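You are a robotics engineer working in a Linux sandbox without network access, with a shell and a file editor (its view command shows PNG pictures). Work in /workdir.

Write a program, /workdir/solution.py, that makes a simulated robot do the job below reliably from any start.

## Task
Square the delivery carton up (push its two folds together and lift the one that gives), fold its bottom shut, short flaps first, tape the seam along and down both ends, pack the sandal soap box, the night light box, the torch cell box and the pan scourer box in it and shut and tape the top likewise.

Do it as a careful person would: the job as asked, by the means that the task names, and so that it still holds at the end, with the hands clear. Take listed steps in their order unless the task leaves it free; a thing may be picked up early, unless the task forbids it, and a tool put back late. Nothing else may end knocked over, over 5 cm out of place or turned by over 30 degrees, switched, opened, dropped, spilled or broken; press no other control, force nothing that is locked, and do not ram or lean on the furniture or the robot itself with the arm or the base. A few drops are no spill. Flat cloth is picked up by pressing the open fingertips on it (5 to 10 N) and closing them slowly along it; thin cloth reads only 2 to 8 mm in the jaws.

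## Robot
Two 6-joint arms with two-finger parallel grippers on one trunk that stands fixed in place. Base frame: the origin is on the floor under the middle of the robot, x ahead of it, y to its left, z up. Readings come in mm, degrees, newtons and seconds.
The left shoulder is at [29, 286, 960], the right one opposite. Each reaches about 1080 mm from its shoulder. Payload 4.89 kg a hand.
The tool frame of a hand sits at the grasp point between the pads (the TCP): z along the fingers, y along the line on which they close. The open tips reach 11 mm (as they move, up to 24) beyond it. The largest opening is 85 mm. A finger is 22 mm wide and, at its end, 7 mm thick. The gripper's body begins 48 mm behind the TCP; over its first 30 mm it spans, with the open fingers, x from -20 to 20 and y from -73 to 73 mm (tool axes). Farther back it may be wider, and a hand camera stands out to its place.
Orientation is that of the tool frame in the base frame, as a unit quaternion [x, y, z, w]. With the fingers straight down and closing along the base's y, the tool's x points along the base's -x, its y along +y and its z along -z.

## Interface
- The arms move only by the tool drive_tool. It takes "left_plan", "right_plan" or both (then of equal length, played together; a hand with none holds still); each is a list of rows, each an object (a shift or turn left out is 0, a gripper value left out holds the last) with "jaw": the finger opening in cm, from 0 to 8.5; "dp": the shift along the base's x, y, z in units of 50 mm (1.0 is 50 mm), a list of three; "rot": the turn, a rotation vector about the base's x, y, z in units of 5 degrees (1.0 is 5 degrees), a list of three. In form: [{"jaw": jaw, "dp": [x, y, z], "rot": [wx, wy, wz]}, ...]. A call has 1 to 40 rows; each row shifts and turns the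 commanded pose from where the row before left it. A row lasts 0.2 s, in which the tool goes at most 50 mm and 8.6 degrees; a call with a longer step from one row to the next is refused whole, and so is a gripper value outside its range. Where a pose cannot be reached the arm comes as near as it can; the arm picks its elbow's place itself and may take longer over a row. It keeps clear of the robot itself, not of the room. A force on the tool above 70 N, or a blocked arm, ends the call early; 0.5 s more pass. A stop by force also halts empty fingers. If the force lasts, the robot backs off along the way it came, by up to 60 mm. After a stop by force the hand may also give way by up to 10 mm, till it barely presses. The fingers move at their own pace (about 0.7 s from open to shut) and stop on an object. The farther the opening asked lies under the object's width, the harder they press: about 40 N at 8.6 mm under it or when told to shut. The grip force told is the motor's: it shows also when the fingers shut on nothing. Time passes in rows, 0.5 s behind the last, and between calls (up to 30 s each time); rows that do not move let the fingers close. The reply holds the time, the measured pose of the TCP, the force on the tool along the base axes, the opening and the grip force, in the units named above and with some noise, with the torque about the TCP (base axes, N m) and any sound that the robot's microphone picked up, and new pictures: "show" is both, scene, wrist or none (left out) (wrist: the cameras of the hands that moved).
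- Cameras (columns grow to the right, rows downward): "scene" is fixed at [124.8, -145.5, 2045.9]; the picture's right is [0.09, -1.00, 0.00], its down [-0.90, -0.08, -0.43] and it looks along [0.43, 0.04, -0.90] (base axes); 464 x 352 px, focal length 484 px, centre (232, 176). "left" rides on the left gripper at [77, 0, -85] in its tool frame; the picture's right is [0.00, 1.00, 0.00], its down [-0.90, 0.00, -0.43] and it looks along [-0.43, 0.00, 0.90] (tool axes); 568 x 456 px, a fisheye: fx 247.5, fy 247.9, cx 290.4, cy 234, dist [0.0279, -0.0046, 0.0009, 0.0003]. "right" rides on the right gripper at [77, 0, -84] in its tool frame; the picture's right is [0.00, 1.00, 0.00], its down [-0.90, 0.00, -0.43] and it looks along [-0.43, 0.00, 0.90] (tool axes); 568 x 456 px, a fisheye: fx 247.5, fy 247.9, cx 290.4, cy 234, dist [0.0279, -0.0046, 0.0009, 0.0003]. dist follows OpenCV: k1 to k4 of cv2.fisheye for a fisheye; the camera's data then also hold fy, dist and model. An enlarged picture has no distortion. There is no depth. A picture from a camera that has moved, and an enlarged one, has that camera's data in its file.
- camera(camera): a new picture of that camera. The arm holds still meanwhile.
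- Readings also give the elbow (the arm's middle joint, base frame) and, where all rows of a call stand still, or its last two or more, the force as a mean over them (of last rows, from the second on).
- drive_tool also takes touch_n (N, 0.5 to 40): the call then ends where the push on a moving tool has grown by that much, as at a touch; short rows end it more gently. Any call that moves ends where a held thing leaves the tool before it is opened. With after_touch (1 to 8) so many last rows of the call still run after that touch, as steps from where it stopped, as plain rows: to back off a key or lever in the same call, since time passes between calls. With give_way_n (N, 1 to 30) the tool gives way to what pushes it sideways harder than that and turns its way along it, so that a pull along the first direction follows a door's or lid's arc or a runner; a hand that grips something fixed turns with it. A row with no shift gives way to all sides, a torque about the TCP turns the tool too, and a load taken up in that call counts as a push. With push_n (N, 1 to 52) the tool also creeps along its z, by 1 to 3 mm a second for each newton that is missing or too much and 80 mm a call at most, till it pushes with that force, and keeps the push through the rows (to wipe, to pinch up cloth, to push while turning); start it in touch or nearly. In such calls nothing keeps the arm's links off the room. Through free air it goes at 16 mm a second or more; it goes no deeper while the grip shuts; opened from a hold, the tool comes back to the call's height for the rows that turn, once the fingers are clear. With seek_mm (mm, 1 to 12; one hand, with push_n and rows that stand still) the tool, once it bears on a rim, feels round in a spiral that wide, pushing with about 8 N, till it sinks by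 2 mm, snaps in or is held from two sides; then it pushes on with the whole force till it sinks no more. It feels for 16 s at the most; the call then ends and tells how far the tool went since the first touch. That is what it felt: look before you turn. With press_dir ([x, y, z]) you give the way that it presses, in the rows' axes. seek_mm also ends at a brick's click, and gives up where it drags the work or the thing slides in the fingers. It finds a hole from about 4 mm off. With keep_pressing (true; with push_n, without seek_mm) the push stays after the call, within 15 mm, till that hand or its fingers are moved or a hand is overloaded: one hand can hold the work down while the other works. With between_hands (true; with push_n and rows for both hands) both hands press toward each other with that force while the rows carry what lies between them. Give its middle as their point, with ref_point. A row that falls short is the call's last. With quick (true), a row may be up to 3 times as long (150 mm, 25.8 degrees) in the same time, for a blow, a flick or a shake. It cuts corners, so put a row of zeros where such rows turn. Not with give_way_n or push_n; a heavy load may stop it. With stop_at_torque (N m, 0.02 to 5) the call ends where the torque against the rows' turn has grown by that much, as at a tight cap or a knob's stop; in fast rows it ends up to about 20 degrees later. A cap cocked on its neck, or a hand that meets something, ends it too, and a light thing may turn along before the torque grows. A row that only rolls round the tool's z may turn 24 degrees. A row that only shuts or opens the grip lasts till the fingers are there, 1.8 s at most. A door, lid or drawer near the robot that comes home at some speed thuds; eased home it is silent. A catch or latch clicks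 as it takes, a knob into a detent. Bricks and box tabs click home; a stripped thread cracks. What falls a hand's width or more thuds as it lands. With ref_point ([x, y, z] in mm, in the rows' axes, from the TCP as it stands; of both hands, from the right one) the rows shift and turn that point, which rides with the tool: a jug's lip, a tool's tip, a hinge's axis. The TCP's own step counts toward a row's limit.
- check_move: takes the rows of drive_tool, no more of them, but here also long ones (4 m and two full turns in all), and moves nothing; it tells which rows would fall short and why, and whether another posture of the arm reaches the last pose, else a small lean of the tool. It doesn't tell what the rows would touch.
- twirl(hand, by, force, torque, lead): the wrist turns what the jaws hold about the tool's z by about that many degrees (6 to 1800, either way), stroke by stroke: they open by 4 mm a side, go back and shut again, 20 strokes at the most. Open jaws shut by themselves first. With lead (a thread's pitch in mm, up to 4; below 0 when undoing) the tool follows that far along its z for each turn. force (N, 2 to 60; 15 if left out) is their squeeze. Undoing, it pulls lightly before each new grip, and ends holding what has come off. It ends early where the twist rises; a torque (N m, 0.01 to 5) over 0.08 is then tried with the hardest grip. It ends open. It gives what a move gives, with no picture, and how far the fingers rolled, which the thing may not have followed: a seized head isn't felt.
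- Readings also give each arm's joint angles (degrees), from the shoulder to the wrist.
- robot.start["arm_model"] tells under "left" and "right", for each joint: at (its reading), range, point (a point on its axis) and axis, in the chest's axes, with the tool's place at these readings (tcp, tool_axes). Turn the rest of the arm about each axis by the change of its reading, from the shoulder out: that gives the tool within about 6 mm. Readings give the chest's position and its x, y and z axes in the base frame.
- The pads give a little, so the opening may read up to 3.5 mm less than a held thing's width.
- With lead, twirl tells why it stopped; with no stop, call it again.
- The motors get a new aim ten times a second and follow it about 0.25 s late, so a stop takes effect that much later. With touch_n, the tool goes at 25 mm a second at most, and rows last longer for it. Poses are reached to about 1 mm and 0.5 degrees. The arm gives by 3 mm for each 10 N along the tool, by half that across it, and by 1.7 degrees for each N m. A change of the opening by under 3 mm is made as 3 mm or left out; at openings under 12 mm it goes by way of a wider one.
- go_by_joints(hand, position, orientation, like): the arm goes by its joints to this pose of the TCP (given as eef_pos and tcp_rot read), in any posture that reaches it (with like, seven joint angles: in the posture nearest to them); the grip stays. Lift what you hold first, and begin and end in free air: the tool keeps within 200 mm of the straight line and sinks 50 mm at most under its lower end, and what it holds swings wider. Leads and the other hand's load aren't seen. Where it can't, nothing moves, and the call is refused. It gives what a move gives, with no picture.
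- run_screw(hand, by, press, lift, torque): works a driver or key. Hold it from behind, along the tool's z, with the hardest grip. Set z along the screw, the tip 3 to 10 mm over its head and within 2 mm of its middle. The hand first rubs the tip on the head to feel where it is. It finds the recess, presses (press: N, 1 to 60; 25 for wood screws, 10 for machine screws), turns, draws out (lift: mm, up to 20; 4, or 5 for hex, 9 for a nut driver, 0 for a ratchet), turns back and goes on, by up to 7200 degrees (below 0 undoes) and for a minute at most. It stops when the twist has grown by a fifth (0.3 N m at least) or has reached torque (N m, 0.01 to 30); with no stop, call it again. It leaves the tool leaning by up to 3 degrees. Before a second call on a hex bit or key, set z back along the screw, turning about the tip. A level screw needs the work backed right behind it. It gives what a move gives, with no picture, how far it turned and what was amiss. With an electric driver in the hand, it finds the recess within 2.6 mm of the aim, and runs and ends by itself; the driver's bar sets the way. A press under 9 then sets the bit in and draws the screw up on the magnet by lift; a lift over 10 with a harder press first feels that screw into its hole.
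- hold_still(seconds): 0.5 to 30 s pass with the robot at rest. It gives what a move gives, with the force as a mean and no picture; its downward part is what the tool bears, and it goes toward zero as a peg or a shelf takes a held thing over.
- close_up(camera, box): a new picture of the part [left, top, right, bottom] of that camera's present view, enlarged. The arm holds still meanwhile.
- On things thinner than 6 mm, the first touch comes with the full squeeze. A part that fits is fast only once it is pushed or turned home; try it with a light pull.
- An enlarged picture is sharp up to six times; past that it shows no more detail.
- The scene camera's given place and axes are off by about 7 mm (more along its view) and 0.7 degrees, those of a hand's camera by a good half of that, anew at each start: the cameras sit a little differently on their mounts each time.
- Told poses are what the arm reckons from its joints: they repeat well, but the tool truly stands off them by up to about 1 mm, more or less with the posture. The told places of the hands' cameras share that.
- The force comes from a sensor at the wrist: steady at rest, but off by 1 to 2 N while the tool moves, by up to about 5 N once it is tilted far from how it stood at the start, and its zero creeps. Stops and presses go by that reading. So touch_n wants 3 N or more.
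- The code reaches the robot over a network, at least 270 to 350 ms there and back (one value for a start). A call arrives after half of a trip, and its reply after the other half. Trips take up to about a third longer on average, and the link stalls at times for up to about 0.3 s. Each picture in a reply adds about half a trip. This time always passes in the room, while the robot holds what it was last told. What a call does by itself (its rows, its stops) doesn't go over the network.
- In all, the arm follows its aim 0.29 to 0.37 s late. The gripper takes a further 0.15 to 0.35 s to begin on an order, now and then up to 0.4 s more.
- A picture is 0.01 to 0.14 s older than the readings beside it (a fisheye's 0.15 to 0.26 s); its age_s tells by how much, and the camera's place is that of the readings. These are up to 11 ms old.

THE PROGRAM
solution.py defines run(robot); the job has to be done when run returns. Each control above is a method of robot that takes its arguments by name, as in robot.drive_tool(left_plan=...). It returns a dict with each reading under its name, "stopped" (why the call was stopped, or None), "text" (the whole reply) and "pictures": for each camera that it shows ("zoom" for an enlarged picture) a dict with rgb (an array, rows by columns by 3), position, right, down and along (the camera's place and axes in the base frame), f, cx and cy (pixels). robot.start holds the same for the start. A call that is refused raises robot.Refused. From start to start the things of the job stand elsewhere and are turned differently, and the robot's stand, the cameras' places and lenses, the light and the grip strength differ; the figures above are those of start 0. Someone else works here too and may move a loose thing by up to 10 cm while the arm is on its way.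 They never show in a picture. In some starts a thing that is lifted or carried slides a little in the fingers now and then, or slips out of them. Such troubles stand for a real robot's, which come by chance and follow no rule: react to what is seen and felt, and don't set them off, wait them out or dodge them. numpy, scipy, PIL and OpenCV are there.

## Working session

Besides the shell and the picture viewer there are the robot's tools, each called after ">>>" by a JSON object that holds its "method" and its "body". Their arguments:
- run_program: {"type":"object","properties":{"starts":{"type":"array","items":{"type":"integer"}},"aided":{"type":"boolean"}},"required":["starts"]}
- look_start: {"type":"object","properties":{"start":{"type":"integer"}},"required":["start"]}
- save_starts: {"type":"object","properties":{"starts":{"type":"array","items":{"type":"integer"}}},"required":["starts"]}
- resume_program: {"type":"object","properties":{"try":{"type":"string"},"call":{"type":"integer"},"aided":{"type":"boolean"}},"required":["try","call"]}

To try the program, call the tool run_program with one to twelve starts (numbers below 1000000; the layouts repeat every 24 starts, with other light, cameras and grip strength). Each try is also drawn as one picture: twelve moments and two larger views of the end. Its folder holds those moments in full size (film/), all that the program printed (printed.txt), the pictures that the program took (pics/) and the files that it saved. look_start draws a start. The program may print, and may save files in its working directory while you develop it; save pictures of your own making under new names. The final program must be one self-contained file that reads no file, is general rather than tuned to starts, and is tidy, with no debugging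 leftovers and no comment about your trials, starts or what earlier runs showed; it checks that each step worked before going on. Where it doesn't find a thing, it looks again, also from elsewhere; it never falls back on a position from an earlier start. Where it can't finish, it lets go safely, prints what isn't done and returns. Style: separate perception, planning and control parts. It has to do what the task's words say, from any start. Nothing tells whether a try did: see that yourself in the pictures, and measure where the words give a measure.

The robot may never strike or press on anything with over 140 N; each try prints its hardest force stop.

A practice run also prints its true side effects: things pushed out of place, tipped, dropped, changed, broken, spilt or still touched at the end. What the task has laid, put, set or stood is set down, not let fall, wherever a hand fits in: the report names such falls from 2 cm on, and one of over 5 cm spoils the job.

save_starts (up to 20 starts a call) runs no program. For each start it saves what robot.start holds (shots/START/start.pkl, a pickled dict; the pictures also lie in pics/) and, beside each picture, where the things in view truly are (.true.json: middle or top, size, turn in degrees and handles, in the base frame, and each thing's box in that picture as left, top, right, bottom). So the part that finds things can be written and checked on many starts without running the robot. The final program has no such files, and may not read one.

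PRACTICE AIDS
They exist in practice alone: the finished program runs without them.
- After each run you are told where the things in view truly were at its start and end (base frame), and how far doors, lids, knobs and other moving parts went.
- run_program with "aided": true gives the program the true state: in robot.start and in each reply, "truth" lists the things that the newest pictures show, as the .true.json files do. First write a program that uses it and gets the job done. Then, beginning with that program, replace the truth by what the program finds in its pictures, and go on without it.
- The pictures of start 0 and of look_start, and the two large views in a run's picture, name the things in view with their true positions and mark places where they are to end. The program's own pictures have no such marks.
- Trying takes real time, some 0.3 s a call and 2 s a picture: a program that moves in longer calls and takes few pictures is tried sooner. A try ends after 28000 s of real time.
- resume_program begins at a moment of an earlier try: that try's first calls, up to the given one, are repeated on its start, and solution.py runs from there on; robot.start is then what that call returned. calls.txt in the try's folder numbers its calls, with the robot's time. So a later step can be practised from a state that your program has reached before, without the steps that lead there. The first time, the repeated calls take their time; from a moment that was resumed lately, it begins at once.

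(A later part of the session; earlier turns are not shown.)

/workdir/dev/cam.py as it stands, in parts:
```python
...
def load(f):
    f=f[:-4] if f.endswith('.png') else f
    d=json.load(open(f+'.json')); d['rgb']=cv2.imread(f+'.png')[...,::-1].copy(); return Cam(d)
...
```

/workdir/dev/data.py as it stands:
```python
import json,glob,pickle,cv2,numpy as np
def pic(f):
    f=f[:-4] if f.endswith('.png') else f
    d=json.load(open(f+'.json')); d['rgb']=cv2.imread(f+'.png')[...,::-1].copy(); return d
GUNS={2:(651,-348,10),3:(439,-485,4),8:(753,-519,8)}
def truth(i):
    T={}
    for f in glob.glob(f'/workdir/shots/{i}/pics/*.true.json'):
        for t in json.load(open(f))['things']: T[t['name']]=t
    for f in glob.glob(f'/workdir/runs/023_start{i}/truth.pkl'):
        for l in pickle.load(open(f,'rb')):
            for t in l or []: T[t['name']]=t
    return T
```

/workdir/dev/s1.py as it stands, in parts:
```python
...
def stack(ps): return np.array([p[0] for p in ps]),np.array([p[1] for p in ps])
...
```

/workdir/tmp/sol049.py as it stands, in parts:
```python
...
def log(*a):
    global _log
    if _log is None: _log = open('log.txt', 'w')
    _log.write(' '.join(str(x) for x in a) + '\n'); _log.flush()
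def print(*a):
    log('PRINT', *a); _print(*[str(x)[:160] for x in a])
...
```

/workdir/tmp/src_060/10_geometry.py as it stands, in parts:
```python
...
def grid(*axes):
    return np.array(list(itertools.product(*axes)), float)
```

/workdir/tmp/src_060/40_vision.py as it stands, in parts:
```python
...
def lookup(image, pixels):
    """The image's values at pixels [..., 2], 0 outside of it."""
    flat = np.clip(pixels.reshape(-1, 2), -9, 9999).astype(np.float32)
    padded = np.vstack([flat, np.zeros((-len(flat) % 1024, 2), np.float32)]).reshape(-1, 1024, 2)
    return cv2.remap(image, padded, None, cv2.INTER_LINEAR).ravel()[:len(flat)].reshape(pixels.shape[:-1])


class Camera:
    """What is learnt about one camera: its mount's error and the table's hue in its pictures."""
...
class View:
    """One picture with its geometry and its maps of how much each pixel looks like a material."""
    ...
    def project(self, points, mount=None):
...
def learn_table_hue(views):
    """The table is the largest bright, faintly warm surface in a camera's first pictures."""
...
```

```bash
cd /workdir && sed -n 1,260p src/70_job.py
```

```text
# ======================================================================================
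# The job
# ======================================================================================
SURVEY = [{"left": (560, 120, 1150, 180), "right": (560, -440, 1150, 180)},
          {"left": (580, 0, 1090, 90), "right": (580, -340, 1090, 270)},
          {"left": (580, 0, 1090, 250), "right": (580, -360, 1090, 110)}]
WORK_YAWS = np.arange(-100, -19, 10)
Hold = namedtuple("Hold", "thing grip")
TRIES = 4


class NoPlace(Failed):
    """A thing cannot be brought to any place that suits what is to be done."""


class Worker:
    """Looking, travelling and approaching: what all steps of the job have in common."""

    def __init__(self, robot):
        self.arms, self.scene = Arms(robot), Scene()
        self.cameras = {name: Camera() for name in (*HANDS, "scene")}
        self.held, self.fallen = {}, None
        self.reserved = {}  # places that are kept free for the gun
        self.failures = 0  # of the step in hand

    @property
    def wanted_room(self):
        return 6 + 8 * self.failures

    def space(self, handled=None):
        kept = [] if handled is self.scene.gun else self.reserved.values()
        return Space(self.scene, handled, [apply(planar(place, self.scene.height), solid) for place in kept for solid in GUN_BULK])

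    def look(self, cameras):
        return [View(self.arms.picture(name), self.cameras[name]) for name in cameras]

    def glance_round(self, thing, views):
        """Whether views of a thing show that one of its neighbours has been moved."""
        scene, in_hand = self.scene, [hold.thing for hold in self.held.values()]
        return scene.glance([other for other in (scene.gun, scene.tray, *scene.boxes)
                             if other.place is not None and other not in (thing, *in_hand)], views)

    def take(self, hand, thing, grip):
        self.held[hand] = Hold(thing, grip)
        self.arms.carrying.add(hand)

    def check_hold(self, hand):
        if not self.arms.grips(hand):
            raise Slipped(f"the {self.held[hand].thing.name} has slipped out")

    def forget_hold(self, hand):
        del self.held[hand]
        self.arms.carrying.discard(hand)

    def release(self, hand, jaw):
        self.forget_hold(hand)
        self.arms.set_jaws(**{hand: jaw})

    def note_fall(self):
        """What has left the fingers lies somewhere under the hand now."""
        self.arms.wait(1)
        for hand, (thing, grip) in list(self.held.items()):
            if not self.arms.grips(hand):
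                self.forget_hold(hand)
                self.fallen, thing.place = thing, place_of(self.arms.measured(hand) @ np.linalg.inv(grip))

    def travel(self, goals, jaws=None, keep=()):
        """Bring hands through free air to their goals. A hand with none goes to rest, unless it is to `keep` still."""
        arms = self.arms
        goals = {**REST, **{hand: arms.aim[hand] for hand in keep}, **goals}
        jaws = {hand: jaw for hand, jaw in (jaws or {}).items() if hand not in self.held}
        widest = {hand: max(jaws.get(hand, 0), min(arms.width(hand), 85)) for hand in HANDS}
        loads = {hand: load_of(hold.thing.balls, hold.grip) for hand, hold in self.held.items()}
        way = Space(self.scene, absent=[hold.thing for hold in self.held.values()]).route(arms.aim, goals, widest, loads, keep)
        arms.jaw.update(jaws)
        arms.glide(way, 36 if self.held else 48)
        arms.forget_aims([hand for hand in HANDS if hand not in keep])

    def survey_views(self, offset=0 * Z):
        """Pictures of the whole table, from above all that stands on it."""
        arms, views = self.arms, []
        for stations in SURVEY:
            goals = {hand: pose_of(station[:3] + offset, heading(station[3]), -Z) for hand, station in stations.items()}
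            if self.scene.table.place is None:
                arms.glide(overhead_way(arms.aim, goals), 48)
            else:
                self.travel(goals, dict(left=85, right=85))
            views += self.look(HANDS)
        return views

    def view_from(self, distance, **lookouts):
        """Pictures taken by hands, each of its own point and from one of its azimuths."""
        space, goals = self.space(), {}
        for hand, (target, azimuths) in lookouts.items():
            plan, margin = space.best(lookout_options(hand, target, distance, azimuths), np.eye(4), self.arms.aim)
            if margin > 5:
                goals[hand] = plan.phases["hover"][hand][0]
                space.idle[hand] = arm_body(hand, goals[hand], 85)
        self.travel(goals, dict(left=85, right=85))
        return self.look(goals)

    def inspect(self, thing):
        """Find a thing anew, from farther and farther off. Returns how far it has moved."""
        scene, views = self.scene, []
        hands = HANDS if thing is scene.carton else ["right" if thing is scene.gun else "left"]
        hands = [hand for hand in hands if hand not in self.held]
        target = apply(scene.pose(thing), np.vstack(thing.solids())).mean(0)
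        for distance, azimuths in ((330, (135, 110, 160, 80)), (430, (80, 110, 50, 160))):
            views += self.view_from(distance, **{hand: (target, -SIDES[hand] * np.array(azimuths)) for hand in hands})
            if len(views) > (thing is scene.carton):
                shifted = scene.follow(thing, views)
                if shifted is not None:
                    self.glance_round(thing, views)
                    return shifted
        if not scene.discover(thing, self.survey_views()):
            raise Failed(f"the {thing.name} is not to be seen")
        return math.inf

    def seek_fallen(self):
        """Find what has fallen, looking first from the side on which the carton does not hide it."""
        scene, thing, views = self.scene, self.fallen, []
        if thing is scene.gun:
            scene.spot_gun(self.survey_views())
        spot = scene.pose(thing)[:3, 3]
        away = math.degrees(math.atan2(*(thing.place - scene.carton.place)[1::-1]))
        for distance, bearings in ((380, (60, 85, 30, 110)), (480, (110, 80, 140, 170))):
            sides = away + np.outer((1, -1), bearings) * np.sign(cosd(away))
            views += self.view_from(distance, left=(spot, sides[0]), right=(spot, sides[1]))
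            found = len(views) > 1 and scene.rediscover(thing, views)
            if found:
                break
        if thing in scene.boxes and scene.over_carton(thing):
            thing.place = None
        elif not found and not scene.rediscover(thing, self.survey_views()):
            raise Failed(f"the {thing.name} has fallen out of sight")
        self.fallen = None

    def choose(self, thing, options, least=-6):
        """The best of the options; where the step keeps going wrong, a different one."""
        plan, margin = self.space(thing).best(options, self.scene.pose(thing), self.arms.aim, 10 * max(self.failures - 1, 0))
        if margin < least:
            raise Failed(f"there is no room to work on the {thing.name}")
        return plan

    def approach(self, thing, options):
        """Hover over a thing and make sure that it is still there. `options` makes the manoeuvres to choose from."""
        trusted = False
        for _ in range(5):
            plan = self.choose(thing, options())
            self.travel({hand: poses[0] for hand, poses in plan.phases["hover"].items()}, plan.jaws)
            views = self.look(plan.phases["hover"])
            shifted = 0 if trusted else self.scene.confirm(thing, views)
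            if shifted is None:
                trusted = self.inspect(thing) < UNMOVED
            elif shifted <= UNMOVED and not self.glance_round(thing, views):
                again = self.choose(thing, options())
                if all(rows_between(poses[0], self.arms.aim[hand], 25) < 1 for hand, poses in again.phases["hover"].items()):
                    return again
                return plan
        raise Failed(f"the {thing.name} does not keep still")

    def find_place(self, thing, places, solids, wishes, gap, way_there, least=3):
        """The best place for a thing to which one of the manoeuvres `way_there(target)` can bring it.

        A wish is a list of steps that are to be done there, with `least` room; a later wish is a humbler one.
        """
        space, pose = self.space(thing), self.scene.pose(thing)
        for steps in wishes:
            enough, passable = (max(least, 3), -2 * self.failures) if steps is wishes[-1] else (max(least, SCANT), 5)
            for place, margin in itertools.islice(space.ranked_places(places, solids, steps, gap), 60):
                target = self.scene.way_to(thing, place)
                if margin > enough and space.best(way_there(target), pose)[1] > passable:
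                    return place
        raise NoPlace(f"there is no place to work on the {thing.name}")

    def back_off(self):
        """Raise the hands clear of whatever they were at, as far as the shelf lets them."""
        arms = self.arms
        arms.forget_aims()
        if self.scene.table.place is None:
            return
        overhead = Space(self.scene, absent=[thing for thing in self.scene.things() if thing is not self.scene.table])
        for height in (20, 40, 60):
            lifts = {}
            for (hand, aim), way in itertools.product(arms.aim.items(), (Z, Z - X)):
                if aim[2, 3] < 1150 and overhead.margin(arm_body(hand, shift(height * way) @ aim, 85), touching=True) > 0:
                    lifts.setdefault(hand, height * way)
            if lifts:
                with contextlib.suppress(Failed):
                    arms.nudge(15, touch=30, **lifts)


class Job(Worker):
    def __init__(self, robot):
        super().__init__(robot)
        self.troubles = (Failed, ValueError, robot.Refused)
        self.middle = LYING  # the height of the middle of the carton's walls
        self.bend = 0  # how many times the short flaps have been bent on this end of the carton
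        self.strip_laid = False  # and not looked at yet
        self.gun_home = None  # where the gun belongs while it is parked elsewhere

    @property
    def rim(self):
        return self.middle + HALF_WALL

    def steps(self):
        def shutting(end):
            return [(f"fold the {end} shut", self.shut_flaps), (f"tape the {end}", self.tape_seam)]

        return [("find the things", self.find_things), ("make the tape gun ready", self.ready_gun),
                ("square the carton up", self.square_up), ("stand the carton up", self.stand_up), *shutting("bottom"),
                ("lay the carton on its side", self.lay_down), ("set the carton on its bottom", self.set_upright),
                ("open the top", self.splay_flaps),
                *[(f"pack the {box.name}", functools.partial(self.pack, box)) for box in self.scene.boxes],
                *shutting("top"), ("put the tape gun back", self.return_gun), ("clear the hands", lambda: self.travel({}))]

    # ---- finding ----
    def find_things(self):
        scene, views = self.scene, []
        drawn_in = {hand: X * min(0, 560 - aim[0, 3]) for hand, aim in self.arms.aim.items()}  # from under the shelf
        self.arms.move({hand: moved(aim[None], drawn_in[hand], drawn_in[hand] + Z * (1150 - aim[2, 3]))
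                        for hand, aim in self.arms.aim.items()}, 30)
        for offset in (0 * Z, -80 * Y + 60 * Z, -90 * X + 90 * Y):
            scene.table.place = None
            views += self.survey_views(offset)
            views += self.look(["scene"])
            missing = scene.survey(views)
            if not missing:
                break
        else:
            raise Failed("not to be seen: " + ", ".join(thing.name for thing in missing))
        on_table = scene.room_on_table(apply(scene.pose(scene.carton), FEELING_SPOTS)) > 40
        plan = self.choose(scene.carton, feeling_options(FEELING_SPOTS[on_table]))
        (hand, ready), = plan.phases["ready"].items()
        self.travel({hand: plan.phases["hover"][hand][0]}, plan.jaws)
        self.arms.move({hand: ready}, 20, settle=2)
        if not self.arms.nudge(2, touch=4, **{hand: -45 * Z}):
            raise Failed("the table is not where it seemed to be")
        self.arms.wait(0.5)
        scene.correct_height(self.arms.measured(hand)[2, 3] - tip_length(60), views)
        self.arms.move(plan.phases["hover"])

    # ---- squaring ----
    def make_room(self):
        """Slide the flat carton to where it can be squared and then lifted, if it does not lie there already."""
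        arms, scene, carton = self.arms, self.scene, self.scene.carton
        squaring_step, lifting_steps = [squaring_options(FLAT)], carrying_steps(LYING, shift(25 * X), LYING, 0)

        def room(steps):
            return self.space(carton).room_for(steps, scene.pose(carton))

        def options(target):
            return self.space(carton).paired(dragging_steps(target), scene.pose(carton))

        gun_aside = False
        for _ in range(5):
            wishes = [steps for steps in (squaring_step + lifting_steps, squaring_step) if room(steps) <= self.wanted_room]
            if not wishes:
                return
            places = places_near(carton.place, 180, 20, np.arange(-130, -29, 10), FLAT_MIDDLE)
```

```bash
cd /workdir && cat dev/lib.py
cat > dev/hues.py <<'E'
exec(open('/workdir/dev/lib.py').read())
import os
seen={}
for d in sorted(glob.glob('/workdir/runs/0[2-9]*_start*')):
    if not os.path.exists(d+'/log.txt'): continue
    L=open(d+'/log.txt').read(3000)
    if not L.startswith('== 0 find') or 'cam scene' not in L: continue
    seen[int(d.split('start')[1])]=d
pickle.dump(seen,open('/workdir/tmp/surveyed.pkl','wb'))
for n,d in sorted(seen.items()):
    files=[f for f in sorted(glob.glob(d+'/pics/*.png')) if not os.path.basename(f).startswith('000')][:7]
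    if len(files)<7: print(n,'no pics'); continue
    cams={k:Camera() for k in ('left','right','scene')}
    V=[View(pic(f),cams[f[:-4].split('_')[-1]]) for f in files]
    learn_table_hue(V)
    print(n,os.path.basename(d),*[f'{k[0]} {c.table_hue.round(2)} w{c.table_hue.sum():.2f}' for k,c in cams.items()])
E
python3 dev/hues.py
```

```text
import sys,glob,time,pickle; sys.path.insert(0,'/workdir/dev')
from data import pic,truth
exec(''.join(open(f).read() for f in sorted(glob.glob('/workdir/src/[0-9]*.py'))))
np.set_printoptions(precision=1,suppress=True,linewidth=220)
def draw(view,solids,im=None,col=(0,255,255)):
    if im is None: im=cv2.resize(view.data['rgb'][...,::-1].copy(),None,fx=2,fy=2,interpolation=cv2.INTER_CUBIC)
    w,_,_=outline(view,solids,5)
    for p in view.project(w@np.vstack(solids)): cv2.circle(im,tuple(int(x) for x in np.clip(p*2+.5,-99,9999).round()),1,col,-1)
    return im
def tplace(t): return np.array([*t['centre'][:2],t['yaw']])
def show(ims,cols=3,scale=1):
    while len(ims)%cols: ims.append(np.zeros_like(ims[0]))
    m=np.vstack([np.hstack(ims[i:i+cols]) for i in range(0,len(ims),cols)]); cv2.imwrite('/workdir/tmp/m.png',cv2.resize(m,None,fx=scale,fy=scale,interpolation=cv2.INTER_AREA))
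def survey_views(i,run='023'):
    cams={h:Camera() for h in HANDS}
    V=[View(pic(f'/workdir/runs/{run}_start{i}/pics/00{k}_{h}'),cams[h]) for k in(1,2,3) for h in HANDS]
    learn_table_hue(V); return V,cams
def all_views(i):
    V,cams=survey_views(i); return V+[View(pic(f'/workdir/runs/023_start{i}/pics/001_scene'),Camera())]
TN={'carton':'delivery carton','tape gun':'red tape gun','tray':'picking tray','leaflet':'carton leaflet'}
def true_place(T,thing):
    t=T.get(TN.get(thing.name,thing.name))
    if t is None: return None
    return np.array([*t['handles'][0][:2],t['yaw']]) if thing.name=='tape gun' else tplace(t)
def err(T,thing):
    p=true_place(T,thing)
    if p is None or thing.place is None: return '-' if thing.place is not None else 'MISSING'
    d=thing.place-p; d[2]=wrap(d[2],360 if thing.name=='carton' else thing.period); return '%.0f,%.0f,%.1f'%tuple(d)
_t=open('/workdir/dev/tail.py').read(); exec(_t[_t.index('def _table('):_t.index('class Done')])
1 030_start1 l [0.  0.1] w0.17 r [0.  0.1] w0.13 s [0.  0.1] w0.19
7 030_start7 l [0.  0.1] w0.17 r [-0.   0.1] w0.09 s [0.1 0.2] w0.21
24 046_start24 l [0.  0.1] w0.11 r [0.1 0.2] w0.20 s [0.  0.1] w0.17
26 048_start26 l [0.  0.1] w0.17 r [0.1 0.1] w0.19 s [0.1 0.1] w0.18
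27 049_start27 l [0.  0.1] w0.13 r [0.  0.1] w0.18 s [0.1 0.2] w0.20
28 042_start28 l [0.1 0.2] w0.30 r [0.  0.1] w0.15 s [0.  0.1] w0.16
29 048_start29 l [-0.   0.1] w0.11 r [-0.   0.1] w0.10 s [0.1 0.2] w0.20
30 042_start30 l [0.  0.1] w0.11 r [0.  0.1] w0.11 s [0.1 0.2] w0.26
31 042_start31 l [0.  0.1] w0.16 r [0.  0.1] w0.16 s [0.  0.1] w0.18
32 049_start32 l [0.  0.1] w0.18 r [0.  0.1] w0.14 s [0.  0.1] w0.13
33 049_start33 l [0.  0.1] w0.18 r [0.  0.1] w0.14 s [0.1 0.2] w0.21
34 042_start34 l [0.  0.2] w0.19 r [0.  0.1] w0.11 s [0.  0.1] w0.17
35 049_start35 l [-0.   0.1] w0.05 r [0.  0.1] w0.18 s [0.  0.1] w0.15
36 046_start36 l [0.  0.2] w0.19 r [0.1 0.2] w0.21 s [0.  0.2] w0.19
37 048_start37 l [0.  0.1] w0.11 r [0.  0.1] w0.13 s [0.1 0.1] w0.20
38 042_start38 l [0.  0.1] w0.12 r [0.  0.1] w0.16 s [-0.   0.1] w0.11
39 042_start39 l [0.  0.1] w0.14 r [0.  0.1] w0.13 s [0.1 0.1] w0.20
40 048_start40 l [0.  0.1] w0.15 r [0.1 0.2] w0.21 s [0.  0.1] w0.17
41 042_start41 l [0.  0.1] w0.16 r [0.1 0.1] w0.19 s [0.  0.1] w0.17
42 042_start42 l [0.  0.1] w0.14 r [0.  0.1] w0.15 s [0.  0.1] w0.14
43 049_start43 l [0.  0.1] w0.16 r [0.1 0.1] w0.19 s [-0.   0.1] w0.13
44 046_start44 l [0.  0.2] w0.19 r [0.1 0.1] w0.20 s [0.  0.1] w0.15
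45 042_start45 l [0.1 0.2] w0.21 r [0.  0.2] w0.18 s [0.1 0.2] w0.27
46 049_start46 l [0.  0.1] w0.15 r [-0.   0.1] w0.09 s [0.  0.2] w0.19
47 042_start47 l [0.  0.1] w0.13 r [0.  0.2] w0.19 s [-0.   0.2] w0.15
50 047_start50 l [0.  0.1] w0.12 r [0.  0.1] w0.15 s [0.  0.1] w0.14
51 048_start51 l [0.  0.1] w0.14 r [0.  0.2] w0.17 s [0.  0.1] w0.15
58 047_start58 l [0.1 0.2] w0.20 r [0.  0.2] w0.19 s [0.  0.2] w0.19
59 049_start59 l [0.1 0.1] w0.19 r [0.1 0.1] w0.18 s [0.1 0.1] w0.20
60 047_start60 l [0.1 0.2] w0.25 r [0.1 0.2] w0.23 s [0.1 0.1] w0.18
61 047_start61 l [0.1 0.2] w0.19 r [0.1 0.2] w0.20 s [0.  0.1] w0.15
63 047_start63 l [0.  0.1] w0.16 r [0.  0.1] w0.12 s [0.  0.1] w0.15
64 047_start64 l [0.  0.2] w0.19 r [0.  0.1] w0.12 s [0.  0.1] w0.14
65 047_start65 l [-0.   0.1] w0.12 r [0.  0.1] w0.15 s [0.  0.1] w0.13
67 047_start67 l [0.  0.1] w0.16 r [0.  0.2] w0.19 s [0.  0.2] w0.18
68 047_start68 l [0.  0.1] w0.16 r [0.1 0.1] w0.19 s [0.  0.1] w0.18
70 047_start70 l [0.1 0.2] w0.22 r [0.  0.2] w0.18 s [0.1 0.2] w0.21
72 052_start72 l [0.1 0.1] w0.19 r [0.  0.1] w0.17 s [0.  0.1] w0.13
73 052_start73 l [0.  0.1] w0.17 r [0.  0.1] w0.14 s [0.1 0.2] w0.20
74 052_start74 l [0.1 0.2] w0.22 r [0.  0.1] w0.11 s [0.  0.2] w0.18
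75 052_start75 l [0.  0.1] w0.13 r [0.1 0.1] w0.18 s [0.  0.1] w0.12
76 052_start76 l [-0.   0.1] w0.09 r [0.  0.1] w0.16 s [0.  0.1] w0.15
77 052_start77 l [0.1 0.2] w0.23 r [-0.   0.1] w0.12 s [0.  0.1] w0.15
78 052_start78 l [0.1 0.1] w0.19 r [0.  0.1] w0.16 s [0.  0.1] w0.11
79 052_start79 l [0.1 0.2] w0.22 r [0.  0.1] w0.14 s [0.1 0.2] w0.22
80 052_start80 l [0.  0.1] w0.15 r [0.  0.1] w0.14 s [0.  0.1] w0.15
81 052_start81 l [0.1 0.1] w0.15 r [-0.   0.1] w0.10 s [0.1 0.2] w0.22
82 052_start82 l [0.1 0.1] w0.14 r [0.  0.1] w0.13 s [0.  0.1] w0.14
83 052_start83 l [-0.   0.1] w0.11 r [0.  0.1] w0.16 s [0.1 0.2] w0.22
84 060_start84 l [0.1 0.1] w0.18 r [0.1 0.2] w0.31 s [0.  0.1] w0.14
85 060_start85 l [-0.   0.1] w0.10 r [0.  0.1] w0.17 s [0.  0.1] w0.15
86 060_start86 l [0.  0.1] w0.14 r [0.  0.1] w0.10 s [0.1 0.1] w0.21
87 060_start87 l [0.  0.2] w0.22 r [0.  0.1] w0.16 s [0.  0.2] w0.19
88 060_start88 l [0.1 0.2] w0.20 r [0.  0.1] w0.16 s [0.  0.1] w0.19
89 060_start89 l [0.1 0.1] w0.18 r [0.  0.1] w0.17 s [0.1 0.1] w0.17
90 060_start90 l [0.1 0.1] w0.19 r [0.1 0.2] w0.24 s [0.1 0.1] w0.19
91 060_start91 l [0.1 0.2] w0.20 r [0.  0.1] w0.14 s [0.  0.1] w0.15
92 060_start92 l [0.1 0.2] w0.22 r [0.1 0.1] w0.21 s [0.  0.2] w0.21
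93 060_start93 l [0.  0.1] w0.16 r [0.  0.1] w0.16 s [0.1 0.2] w0.31
94 060_start94 l [0.  0.2] w0.20 r [0.  0.2] w0.17 s [0.1 0.2] w0.22
95 060_start95 l [0.1 0.1] w0.19 r [0.1 0.2] w0.23 s [0.1 0.1] w0.19
```

```bash
cd /workdir && cat > dev/hues2.py <<'E'
exec(open('/workdir/dev/lib.py').read())
import os
seen=pickle.load(open('/workdir/tmp/surveyed.pkl','rb'))
def views_of(d):
    files=[f for f in sorted(glob.glob(d+'/pics/*.png')) if not os.path.basename(f).startswith('000')][:7]
    cams={k:Camera() for k in ('left','right','scene')}
    return [View(pic(f),cams[f[:-4].split('_')[-1]]) for f in files],cams
if __name__=='__main__':
  P=grid(np.arange(400,951,6.),np.arange(-600,451,6.),[750.])
  for n,d in sorted(seen.items()):
    V,cams=views_of(d)
    learn_table_hue(V); out=[]
    for k,c in cams.items():
        H=[]
        for v in V:
            if v.camera is c:
                px=v.project(P); ok=lookup(((v.light>0.6)&~v.clipped).astype(np.float32),px)>0.99
                H.append(np.stack([lookup(np.ascontiguousarray(v.hue[...,i]),px) for i in (0,1)],-1)[ok])
        H=np.vstack(H); w=H.sum(1); C=np.arange(-0.2,0.8,0.01); cnt=np.array([(abs(w-x)<0.025).sum() for x in C]); b=C[cnt.argmax()]
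        rest=cnt*(abs(C-b)>0.08); 
        new=np.median(H[abs(w-b)<0.03],axis=0)
        out.append(f'{k[0]} old {c.table_hue.sum():.2f} new {new.sum():.2f} n{cnt.max():6d} 2nd {C[rest.argmax()]:+.2f} {rest.max()/cnt.max():.2f}'+(' !!' if abs(new.sum()-c.table_hue.sum())>0.02 else '   '))
    print(f'{n:3d}',' | '.join(out))
E
python3 dev/hues2.py
```

```text
  1 l old 0.17 new 0.17 n 17006 2nd +0.46 0.35    | r old 0.13 new 0.13 n 11607 2nd +0.42 0.56    | s old 0.19 new 0.19 n  5434 2nd +0.49 0.40   
  7 l old 0.17 new 0.17 n 16700 2nd +0.47 0.32    | r old 0.09 new 0.09 n 15879 2nd +0.39 0.35    | s old 0.21 new 0.21 n  4984 2nd +0.52 0.40   
 24 l old 0.11 new 0.11 n 17195 2nd +0.41 0.35    | r old 0.20 new 0.21 n 16628 2nd +0.50 0.41    | s old 0.17 new 0.16 n  4077 2nd +0.47 0.56   
 26 l old 0.17 new 0.17 n 17991 2nd +0.48 0.33    | r old 0.19 new 0.19 n 20635 2nd +0.49 0.25    | s old 0.18 new -0.03 n  5591 2nd +0.18 0.40 !!
 27 l old 0.13 new 0.14 n 19202 2nd +0.02 0.34    | r old 0.18 new 0.19 n 20926 2nd +0.05 0.28    | s old 0.20 new 0.20 n  4833 2nd +0.02 0.47   
 28 l old 0.30 new 0.31 n 14935 2nd +0.60 0.42    | r old 0.15 new 0.15 n 13575 2nd +0.44 0.49    | s old 0.16 new 0.15 n  3488 2nd +0.45 0.60   
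 29 l old 0.11 new 0.11 n 14804 2nd +0.40 0.45    | r old 0.10 new 0.10 n 16415 2nd +0.39 0.42    | s old 0.20 new 0.20 n  5545 2nd +0.50 0.41   
 30 l old 0.11 new 0.12 n 18621 2nd +0.41 0.30    | r old 0.11 new 0.12 n 18772 2nd +0.42 0.30    | s old 0.26 new 0.26 n  5743 2nd +0.57 0.34   
 31 l old 0.16 new 0.16 n 16878 2nd +0.46 0.33    | r old 0.16 new 0.17 n 16676 2nd +0.46 0.35    | s old 0.18 new 0.19 n  3744 2nd +0.50 0.54   
 32 l old 0.18 new 0.18 n 17585 2nd +0.47 0.37    | r old 0.14 new 0.14 n 18986 2nd +0.43 0.35    | s old 0.13 new 0.13 n  5328 2nd +0.43 0.35   
 33 l old 0.18 new 0.18 n 16209 2nd -0.02 0.45    | r old 0.14 new 0.14 n 14384 2nd +0.43 0.42    | s old 0.21 new 0.21 n  5702 2nd +0.52 0.36   
 34 l old 0.19 new 0.20 n 16007 2nd +0.06 0.22    | r old 0.11 new 0.11 n 15068 2nd -0.02 0.35    | s old 0.17 new 0.19 n  6103 2nd +0.05 0.37   
 35 l old 0.05 new 0.05 n 12322 2nd -0.16 0.53    | r old 0.18 new 0.18 n 10909 2nd +0.47 0.62    | s old 0.15 new 0.14 n  3810 2nd +0.46 0.57   
 36 l old 0.19 new -0.04 n  8145 2nd +0.19 0.82 !! | r old 0.21 new 0.22 n 11507 2nd +0.50 0.55    | s old 0.19 new 0.19 n  3108 2nd +0.49 0.73   
 37 l old 0.11 new 0.11 n 12015 2nd -0.01 0.40    | r old 0.13 new 0.13 n 11920 2nd +0.01 0.50    | s old 0.20 new 0.19 n  3792 2nd +0.06 0.52   
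 38 l old 0.12 new 0.12 n 17001 2nd +0.41 0.38    | r old 0.16 new 0.16 n 17275 2nd +0.45 0.40    | s old 0.11 new 0.11 n  4990 2nd +0.41 0.43   
 39 l old 0.14 new 0.15 n 17006 2nd +0.02 0.29    | r old 0.13 new 0.13 n 17142 2nd +0.01 0.32    | s old 0.20 new 0.20 n  3800 2nd +0.01 0.62   
 40 l old 0.15 new 0.15 n 13275 2nd -0.06 0.64    | r old 0.21 new 0.21 n 11755 2nd +0.50 0.46    | s old 0.17 new 0.17 n  4371 2nd +0.48 0.44   
 41 l old 0.16 new 0.16 n 15410 2nd +0.03 0.31    | r old 0.19 new 0.19 n 14745 2nd +0.06 0.37    | s old 0.17 new 0.17 n  5303 2nd +0.04 0.29   
 42 l old 0.14 new 0.14 n 14867 2nd +0.43 0.42    | r old 0.15 new 0.15 n 14291 2nd +0.44 0.47    | s old 0.14 new 0.14 n  3312 2nd -0.10 0.65   
 43 l old 0.16 new 0.16 n 15377 2nd -0.09 0.56    | r old 0.19 new 0.19 n 12293 2nd -0.07 0.57    | s old 0.13 new -0.12 n  2708 2nd +0.13 0.99 !!
 44 l old 0.19 new 0.19 n 14730 2nd +0.48 0.27    | r old 0.20 new 0.21 n 14132 2nd +0.08 0.38    | s old 0.15 new 0.15 n  4620 2nd +0.03 0.32   
 45 l old 0.21 new 0.21 n 11089 2nd +0.02 0.79    | r old 0.18 new 0.17 n 11975 2nd +0.48 0.57    | s old 0.27 new 0.26 n  3648 2nd +0.57 0.26   
 46 l old 0.15 new 0.15 n 10049 2nd -0.09 0.74    | r old 0.09 new 0.09 n 10635 2nd +0.37 0.58    | s old 0.19 new 0.18 n  3060 2nd +0.48 0.72   
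 47 l old 0.13 new 0.13 n 15870 2nd +0.42 0.41    | r old 0.19 new 0.19 n 14136 2nd +0.48 0.45    | s old 0.15 new 0.14 n  4261 2nd +0.44 0.37   
 50 l old 0.12 new 0.12 n 18427 2nd +0.43 0.31    | r old 0.15 new 0.15 n 21722 2nd +0.45 0.24    | s old 0.14 new 0.14 n  1869 2nd +0.03 0.70   
 51 l old 0.14 new 0.14 n 18301 2nd +0.01 0.35    | r old 0.17 new 0.17 n 20239 2nd +0.04 0.32    | s old 0.15 new 0.15 n  5432 2nd -0.08 0.45   
 58 l old 0.20 new 0.21 n 16323 2nd +0.08 0.42    | r old 0.19 new 0.19 n 16017 2nd +0.07 0.46    | s old 0.19 new 0.20 n  6543 2nd +0.06 0.31   
 59 l old 0.19 new 0.19 n 12072 2nd -0.02 0.53    | r old 0.18 new 0.18 n 10314 2nd +0.47 0.65    | s old 0.20 new 0.19 n  3286 2nd +0.51 0.70   
 60 l old 0.25 new 0.24 n 11875 2nd +0.03 0.62    | r old 0.23 new 0.24 n 11505 2nd +0.53 0.56    | s old 0.18 new 0.19 n  3401 2nd +0.48 0.65   
 61 l old 0.19 new 0.20 n 12691 2nd +0.07 0.39    | r old 0.20 new 0.21 n 12391 2nd +0.08 0.47    | s old 0.15 new 0.16 n  4696 2nd +0.03 0.37   
 63 l old 0.16 new 0.17 n 16916 2nd +0.04 0.27    | r old 0.12 new 0.13 n 10643 2nd +0.42 0.40    | s old 0.15 new 0.16 n  4522 2nd +0.46 0.33   
 64 l old 0.19 new 0.19 n 13085 2nd -0.04 0.66    | r old 0.12 new 0.12 n 11596 2nd +0.42 0.46    | s old 0.14 new 0.14 n  3746 2nd -0.09 0.68   
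 65 l old 0.12 new 0.12 n 17027 2nd +0.00 0.26    | r old 0.15 new 0.16 n 16081 2nd +0.04 0.34    | s old 0.13 new 0.14 n  4586 2nd +0.44 0.29   
 67 l old 0.16 new 0.16 n 16170 2nd -0.06 0.52    | r old 0.19 new 0.19 n 13380 2nd -0.04 0.54    | s old 0.18 new 0.17 n  5497 2nd +0.48 0.31   
 68 l old 0.16 new 0.16 n 15142 2nd +0.04 0.28    | r old 0.19 new 0.19 n 12684 2nd +0.07 0.35    | s old 0.18 new 0.17 n  4352 2nd +0.48 0.38   
 70 l old 0.22 new 0.22 n 11143 2nd +0.01 0.67    | r old 0.18 new 0.18 n 11049 2nd +0.48 0.57    | s old 0.21 new 0.20 n  3402 2nd +0.52 0.65   
 72 l old 0.19 new 0.19 n 15885 2nd +0.48 0.37    | r old 0.17 new 0.17 n 16489 2nd +0.46 0.40    | s old 0.13 new 0.13 n  5573 2nd +0.43 0.36   
 73 l old 0.17 new 0.17 n 16581 2nd +0.47 0.35    | r old 0.14 new 0.14 n 15189 2nd +0.44 0.40    | s old 0.20 new 0.19 n  4472 2nd +0.50 0.47   
 74 l old 0.22 new 0.22 n 17461 2nd +0.52 0.35    | r old 0.11 new 0.11 n 20243 2nd +0.40 0.26    | s old 0.18 new 0.18 n  6118 2nd -0.02 0.46   
 75 l old 0.13 new 0.13 n 18732 2nd +0.01 0.28    | r old 0.18 new 0.19 n 20247 2nd +0.06 0.20    | s old 0.12 new 0.13 n  5641 2nd -0.08 0.35   
 76 l old 0.09 new 0.08 n 14072 2nd +0.37 0.44    | r old 0.16 new 0.17 n 13557 2nd +0.46 0.47    | s old 0.15 new 0.15 n  3573 2nd +0.45 0.58   
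 77 l old 0.23 new 0.23 n 14031 2nd +0.53 0.45    | r old 0.12 new 0.12 n 15824 2nd +0.42 0.43    | s old 0.15 new 0.15 n  4797 2nd -0.08 0.27   
 78 l old 0.19 new 0.19 n 19106 2nd +0.49 0.31    | r old 0.16 new 0.17 n 18292 2nd +0.47 0.32    | s old 0.11 new 0.11 n  5018 2nd +0.42 0.44   
 79 l old 0.22 new 0.22 n 16787 2nd +0.52 0.33    | r old 0.14 new 0.15 n 16706 2nd +0.44 0.35    | s old 0.22 new 0.22 n  4535 2nd +0.04 0.45   
 80 l old 0.15 new 0.15 n 17926 2nd +0.45 0.34    | r old 0.14 new 0.14 n 19132 2nd +0.43 0.34    | s old 0.15 new 0.15 n  5382 2nd +0.45 0.41   
 81 l old 0.15 new 0.16 n 16095 2nd -0.05 0.44    | r old 0.10 new 0.10 n 13460 2nd +0.39 0.42    | s old 0.22 new 0.22 n  4824 2nd +0.52 0.43   
 82 l old 0.14 new 0.14 n 15741 2nd +0.01 0.41    | r old 0.13 new 0.14 n 15993 2nd +0.02 0.43    | s old 0.14 new 0.15 n  5767 2nd +0.01 0.49   
 83 l old 0.11 new 0.11 n 11425 2nd -0.13 0.56    | r old 0.16 new 0.16 n  9857 2nd +0.45 0.62    | s old 0.22 new 0.22 n  3532 2nd +0.53 0.64   
 84 l old 0.18 new 0.18 n 11965 2nd -0.02 0.61    | r old 0.31 new 0.03 n 11638 2nd +0.31 0.56 !! | s old 0.14 new 0.13 n  3569 2nd +0.44 0.64   
 85 l old 0.10 new 0.11 n 13406 2nd -0.01 0.27    | r old 0.17 new 0.17 n 11021 2nd +0.05 0.37    | s old 0.15 new 0.15 n  3828 2nd +0.03 0.44   
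 86 l old 0.14 new 0.14 n 15372 2nd +0.43 0.41    | r old 0.10 new 0.10 n 16220 2nd +0.39 0.43    | s old 0.21 new 0.21 n  4754 2nd +0.51 0.45   
 87 l old 0.22 new 0.22 n 16839 2nd +0.10 0.30    | r old 0.16 new 0.17 n 16814 2nd +0.04 0.31    | s old 0.19 new 0.19 n  4953 2nd +0.50 0.28   
 88 l old 0.20 new 0.20 n 12538 2nd -0.05 0.69    | r old 0.16 new 0.16 n 11512 2nd +0.45 0.45    | s old 0.19 new 0.19 n  4873 2nd +0.49 0.38   
 89 l old 0.18 new 0.19 n 16666 2nd +0.07 0.28    | r old 0.17 new 0.17 n 15509 2nd +0.05 0.28    | s old 0.17 new 0.17 n  1466 2nd +0.46 0.78   
 90 l old 0.19 new 0.19 n 15416 2nd +0.48 0.41    | r old 0.24 new 0.24 n 14427 2nd +0.53 0.45    | s old 0.19 new 0.19 n  4246 2nd +0.49 0.39   
 91 l old 0.20 new 0.21 n 15183 2nd -0.03 0.55    | r old 0.14 new 0.15 n 13499 2nd -0.09 0.52    | s old 0.15 new 0.15 n  4678 2nd +0.46 0.38   
 92 l old 0.22 new 0.22 n 13506 2nd +0.51 0.30    | r old 0.21 new 0.21 n 13197 2nd +0.08 0.40    | s old 0.21 new 0.21 n  4822 2nd +0.07 0.53   
 93 l old 0.16 new 0.16 n 11443 2nd -0.06 0.76    | r old 0.16 new 0.16 n 12154 2nd +0.46 0.56    | s old 0.31 new 0.31 n  3709 2nd +0.63 0.58   
 94 l old 0.20 new 0.19 n 10858 2nd -0.03 0.74    | r old 0.17 new 0.17 n 10118 2nd +0.46 0.60    | s old 0.22 new 0.21 n  4132 2nd +0.52 0.55   
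 95 l old 0.19 new 0.19 n 16675 2nd +0.48 0.40    | r old 0.23 new 0.24 n 15871 2nd +0.53 0.42    | s old 0.19 new 0.18 n  4223 2nd +0.07 0.22   
```

```bash
cd /workdir && cat > dev/hues3.py <<'E'
__name__='x'
exec(open('/workdir/dev/hues2.py').read())
worst=[]
for n,d in sorted(seen.items()):
    V,cams=views_of(d)
    learn_table_hue(V); out=[]
    for k,c in cams.items():
        H=np.vstack([v.hue[(v.light > 0.6) & ~v.clipped] for v in V if v.camera is c])
        w=H.sum(1); C=np.arange(-0.3,0.6,0.01); cnt=lambda C:np.array([(abs(w-x)<0.025).sum() for x in C],float)
        s=cnt(C)*cnt(C+0.3); b=C[s.argmax()]; rest=s*(abs(C-b)>0.07)
        new=np.median(H[abs(w-b)<0.03],axis=0)
        worst.append((rest.max()/s.max(),n,k,round(c.table_hue.sum(),2),round(new.sum(),2),round(C[rest.argmax()]-b,2)))
        if abs(new.sum()-c.table_hue.sum())>0.012: print('differs',n,k,c.table_hue.sum().round(3),new.sum().round(3))
for w in sorted(worst)[::-1][:15]: print(w)
E
python3 dev/hues3.py
```

```text
differs 42 scene 0.144 -0.113
differs 43 left 0.161 -0.095
differs 43 right 0.186 -0.077
differs 43 scene 0.128 -0.124
differs 51 scene 0.147 -0.114
differs 77 scene 0.154 -0.1
differs 83 left 0.108 -0.145
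differs 83 right 0.159 -0.094
differs 84 right 0.31 0.026
differs 88 right 0.157 -0.092
(np.float64(0.9803086572641516), 43, 'left', np.float32(0.16), np.float32(-0.1), np.float64(0.27))
(np.float64(0.9600150426238827), 86, 'left', np.float32(0.14), np.float32(0.14), np.float64(-0.27))
(np.float64(0.9524383168500962), 88, 'right', np.float32(0.16), np.float32(-0.09), np.float64(0.27))
(np.float64(0.9303768575140625), 46, 'left', np.float32(0.15), np.float32(0.15), np.float64(-0.26))
(np.float64(0.9295871007035222), 83, 'left', np.float32(0.11), np.float32(-0.14), np.float64(0.27))
(np.float64(0.9048243348149735), 64, 'right', np.float32(0.12), np.float32(0.12), np.float64(-0.27))
(np.float64(0.8931816403535976), 64, 'scene', np.float32(0.14), np.float32(0.15), np.float64(-0.27))
(np.float64(0.8915985114363767), 46, 'right', np.float32(0.09), np.float32(0.09), np.float64(-0.26))
(np.float64(0.8888748695100038), 83, 'right', np.float32(0.16), np.float32(-0.09), np.float64(0.27))
(np.float64(0.7439113580104791), 43, 'scene', np.float32(0.13), np.float32(-0.12), np.float64(0.28))
(np.float64(0.7104914510288547), 42, 'right', np.float32(0.15), np.float32(0.14), np.float64(-0.26))
(np.float64(0.6960507330338336), 42, 'left', np.float32(0.14), np.float32(0.14), np.float64(-0.27))
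(np.float64(0.679011304359357), 86, 'right', np.float32(0.1), np.float32(0.1), np.float64(-0.27))
(np.float64(0.6552054365339098), 88, 'left', np.float32(0.2), np.float32(0.2), np.float64(-0.26))
(np.float64(0.6475506598170554), 77, 'left', np.float32(0.23), np.float32(0.23), np.float64(-0.27))
```

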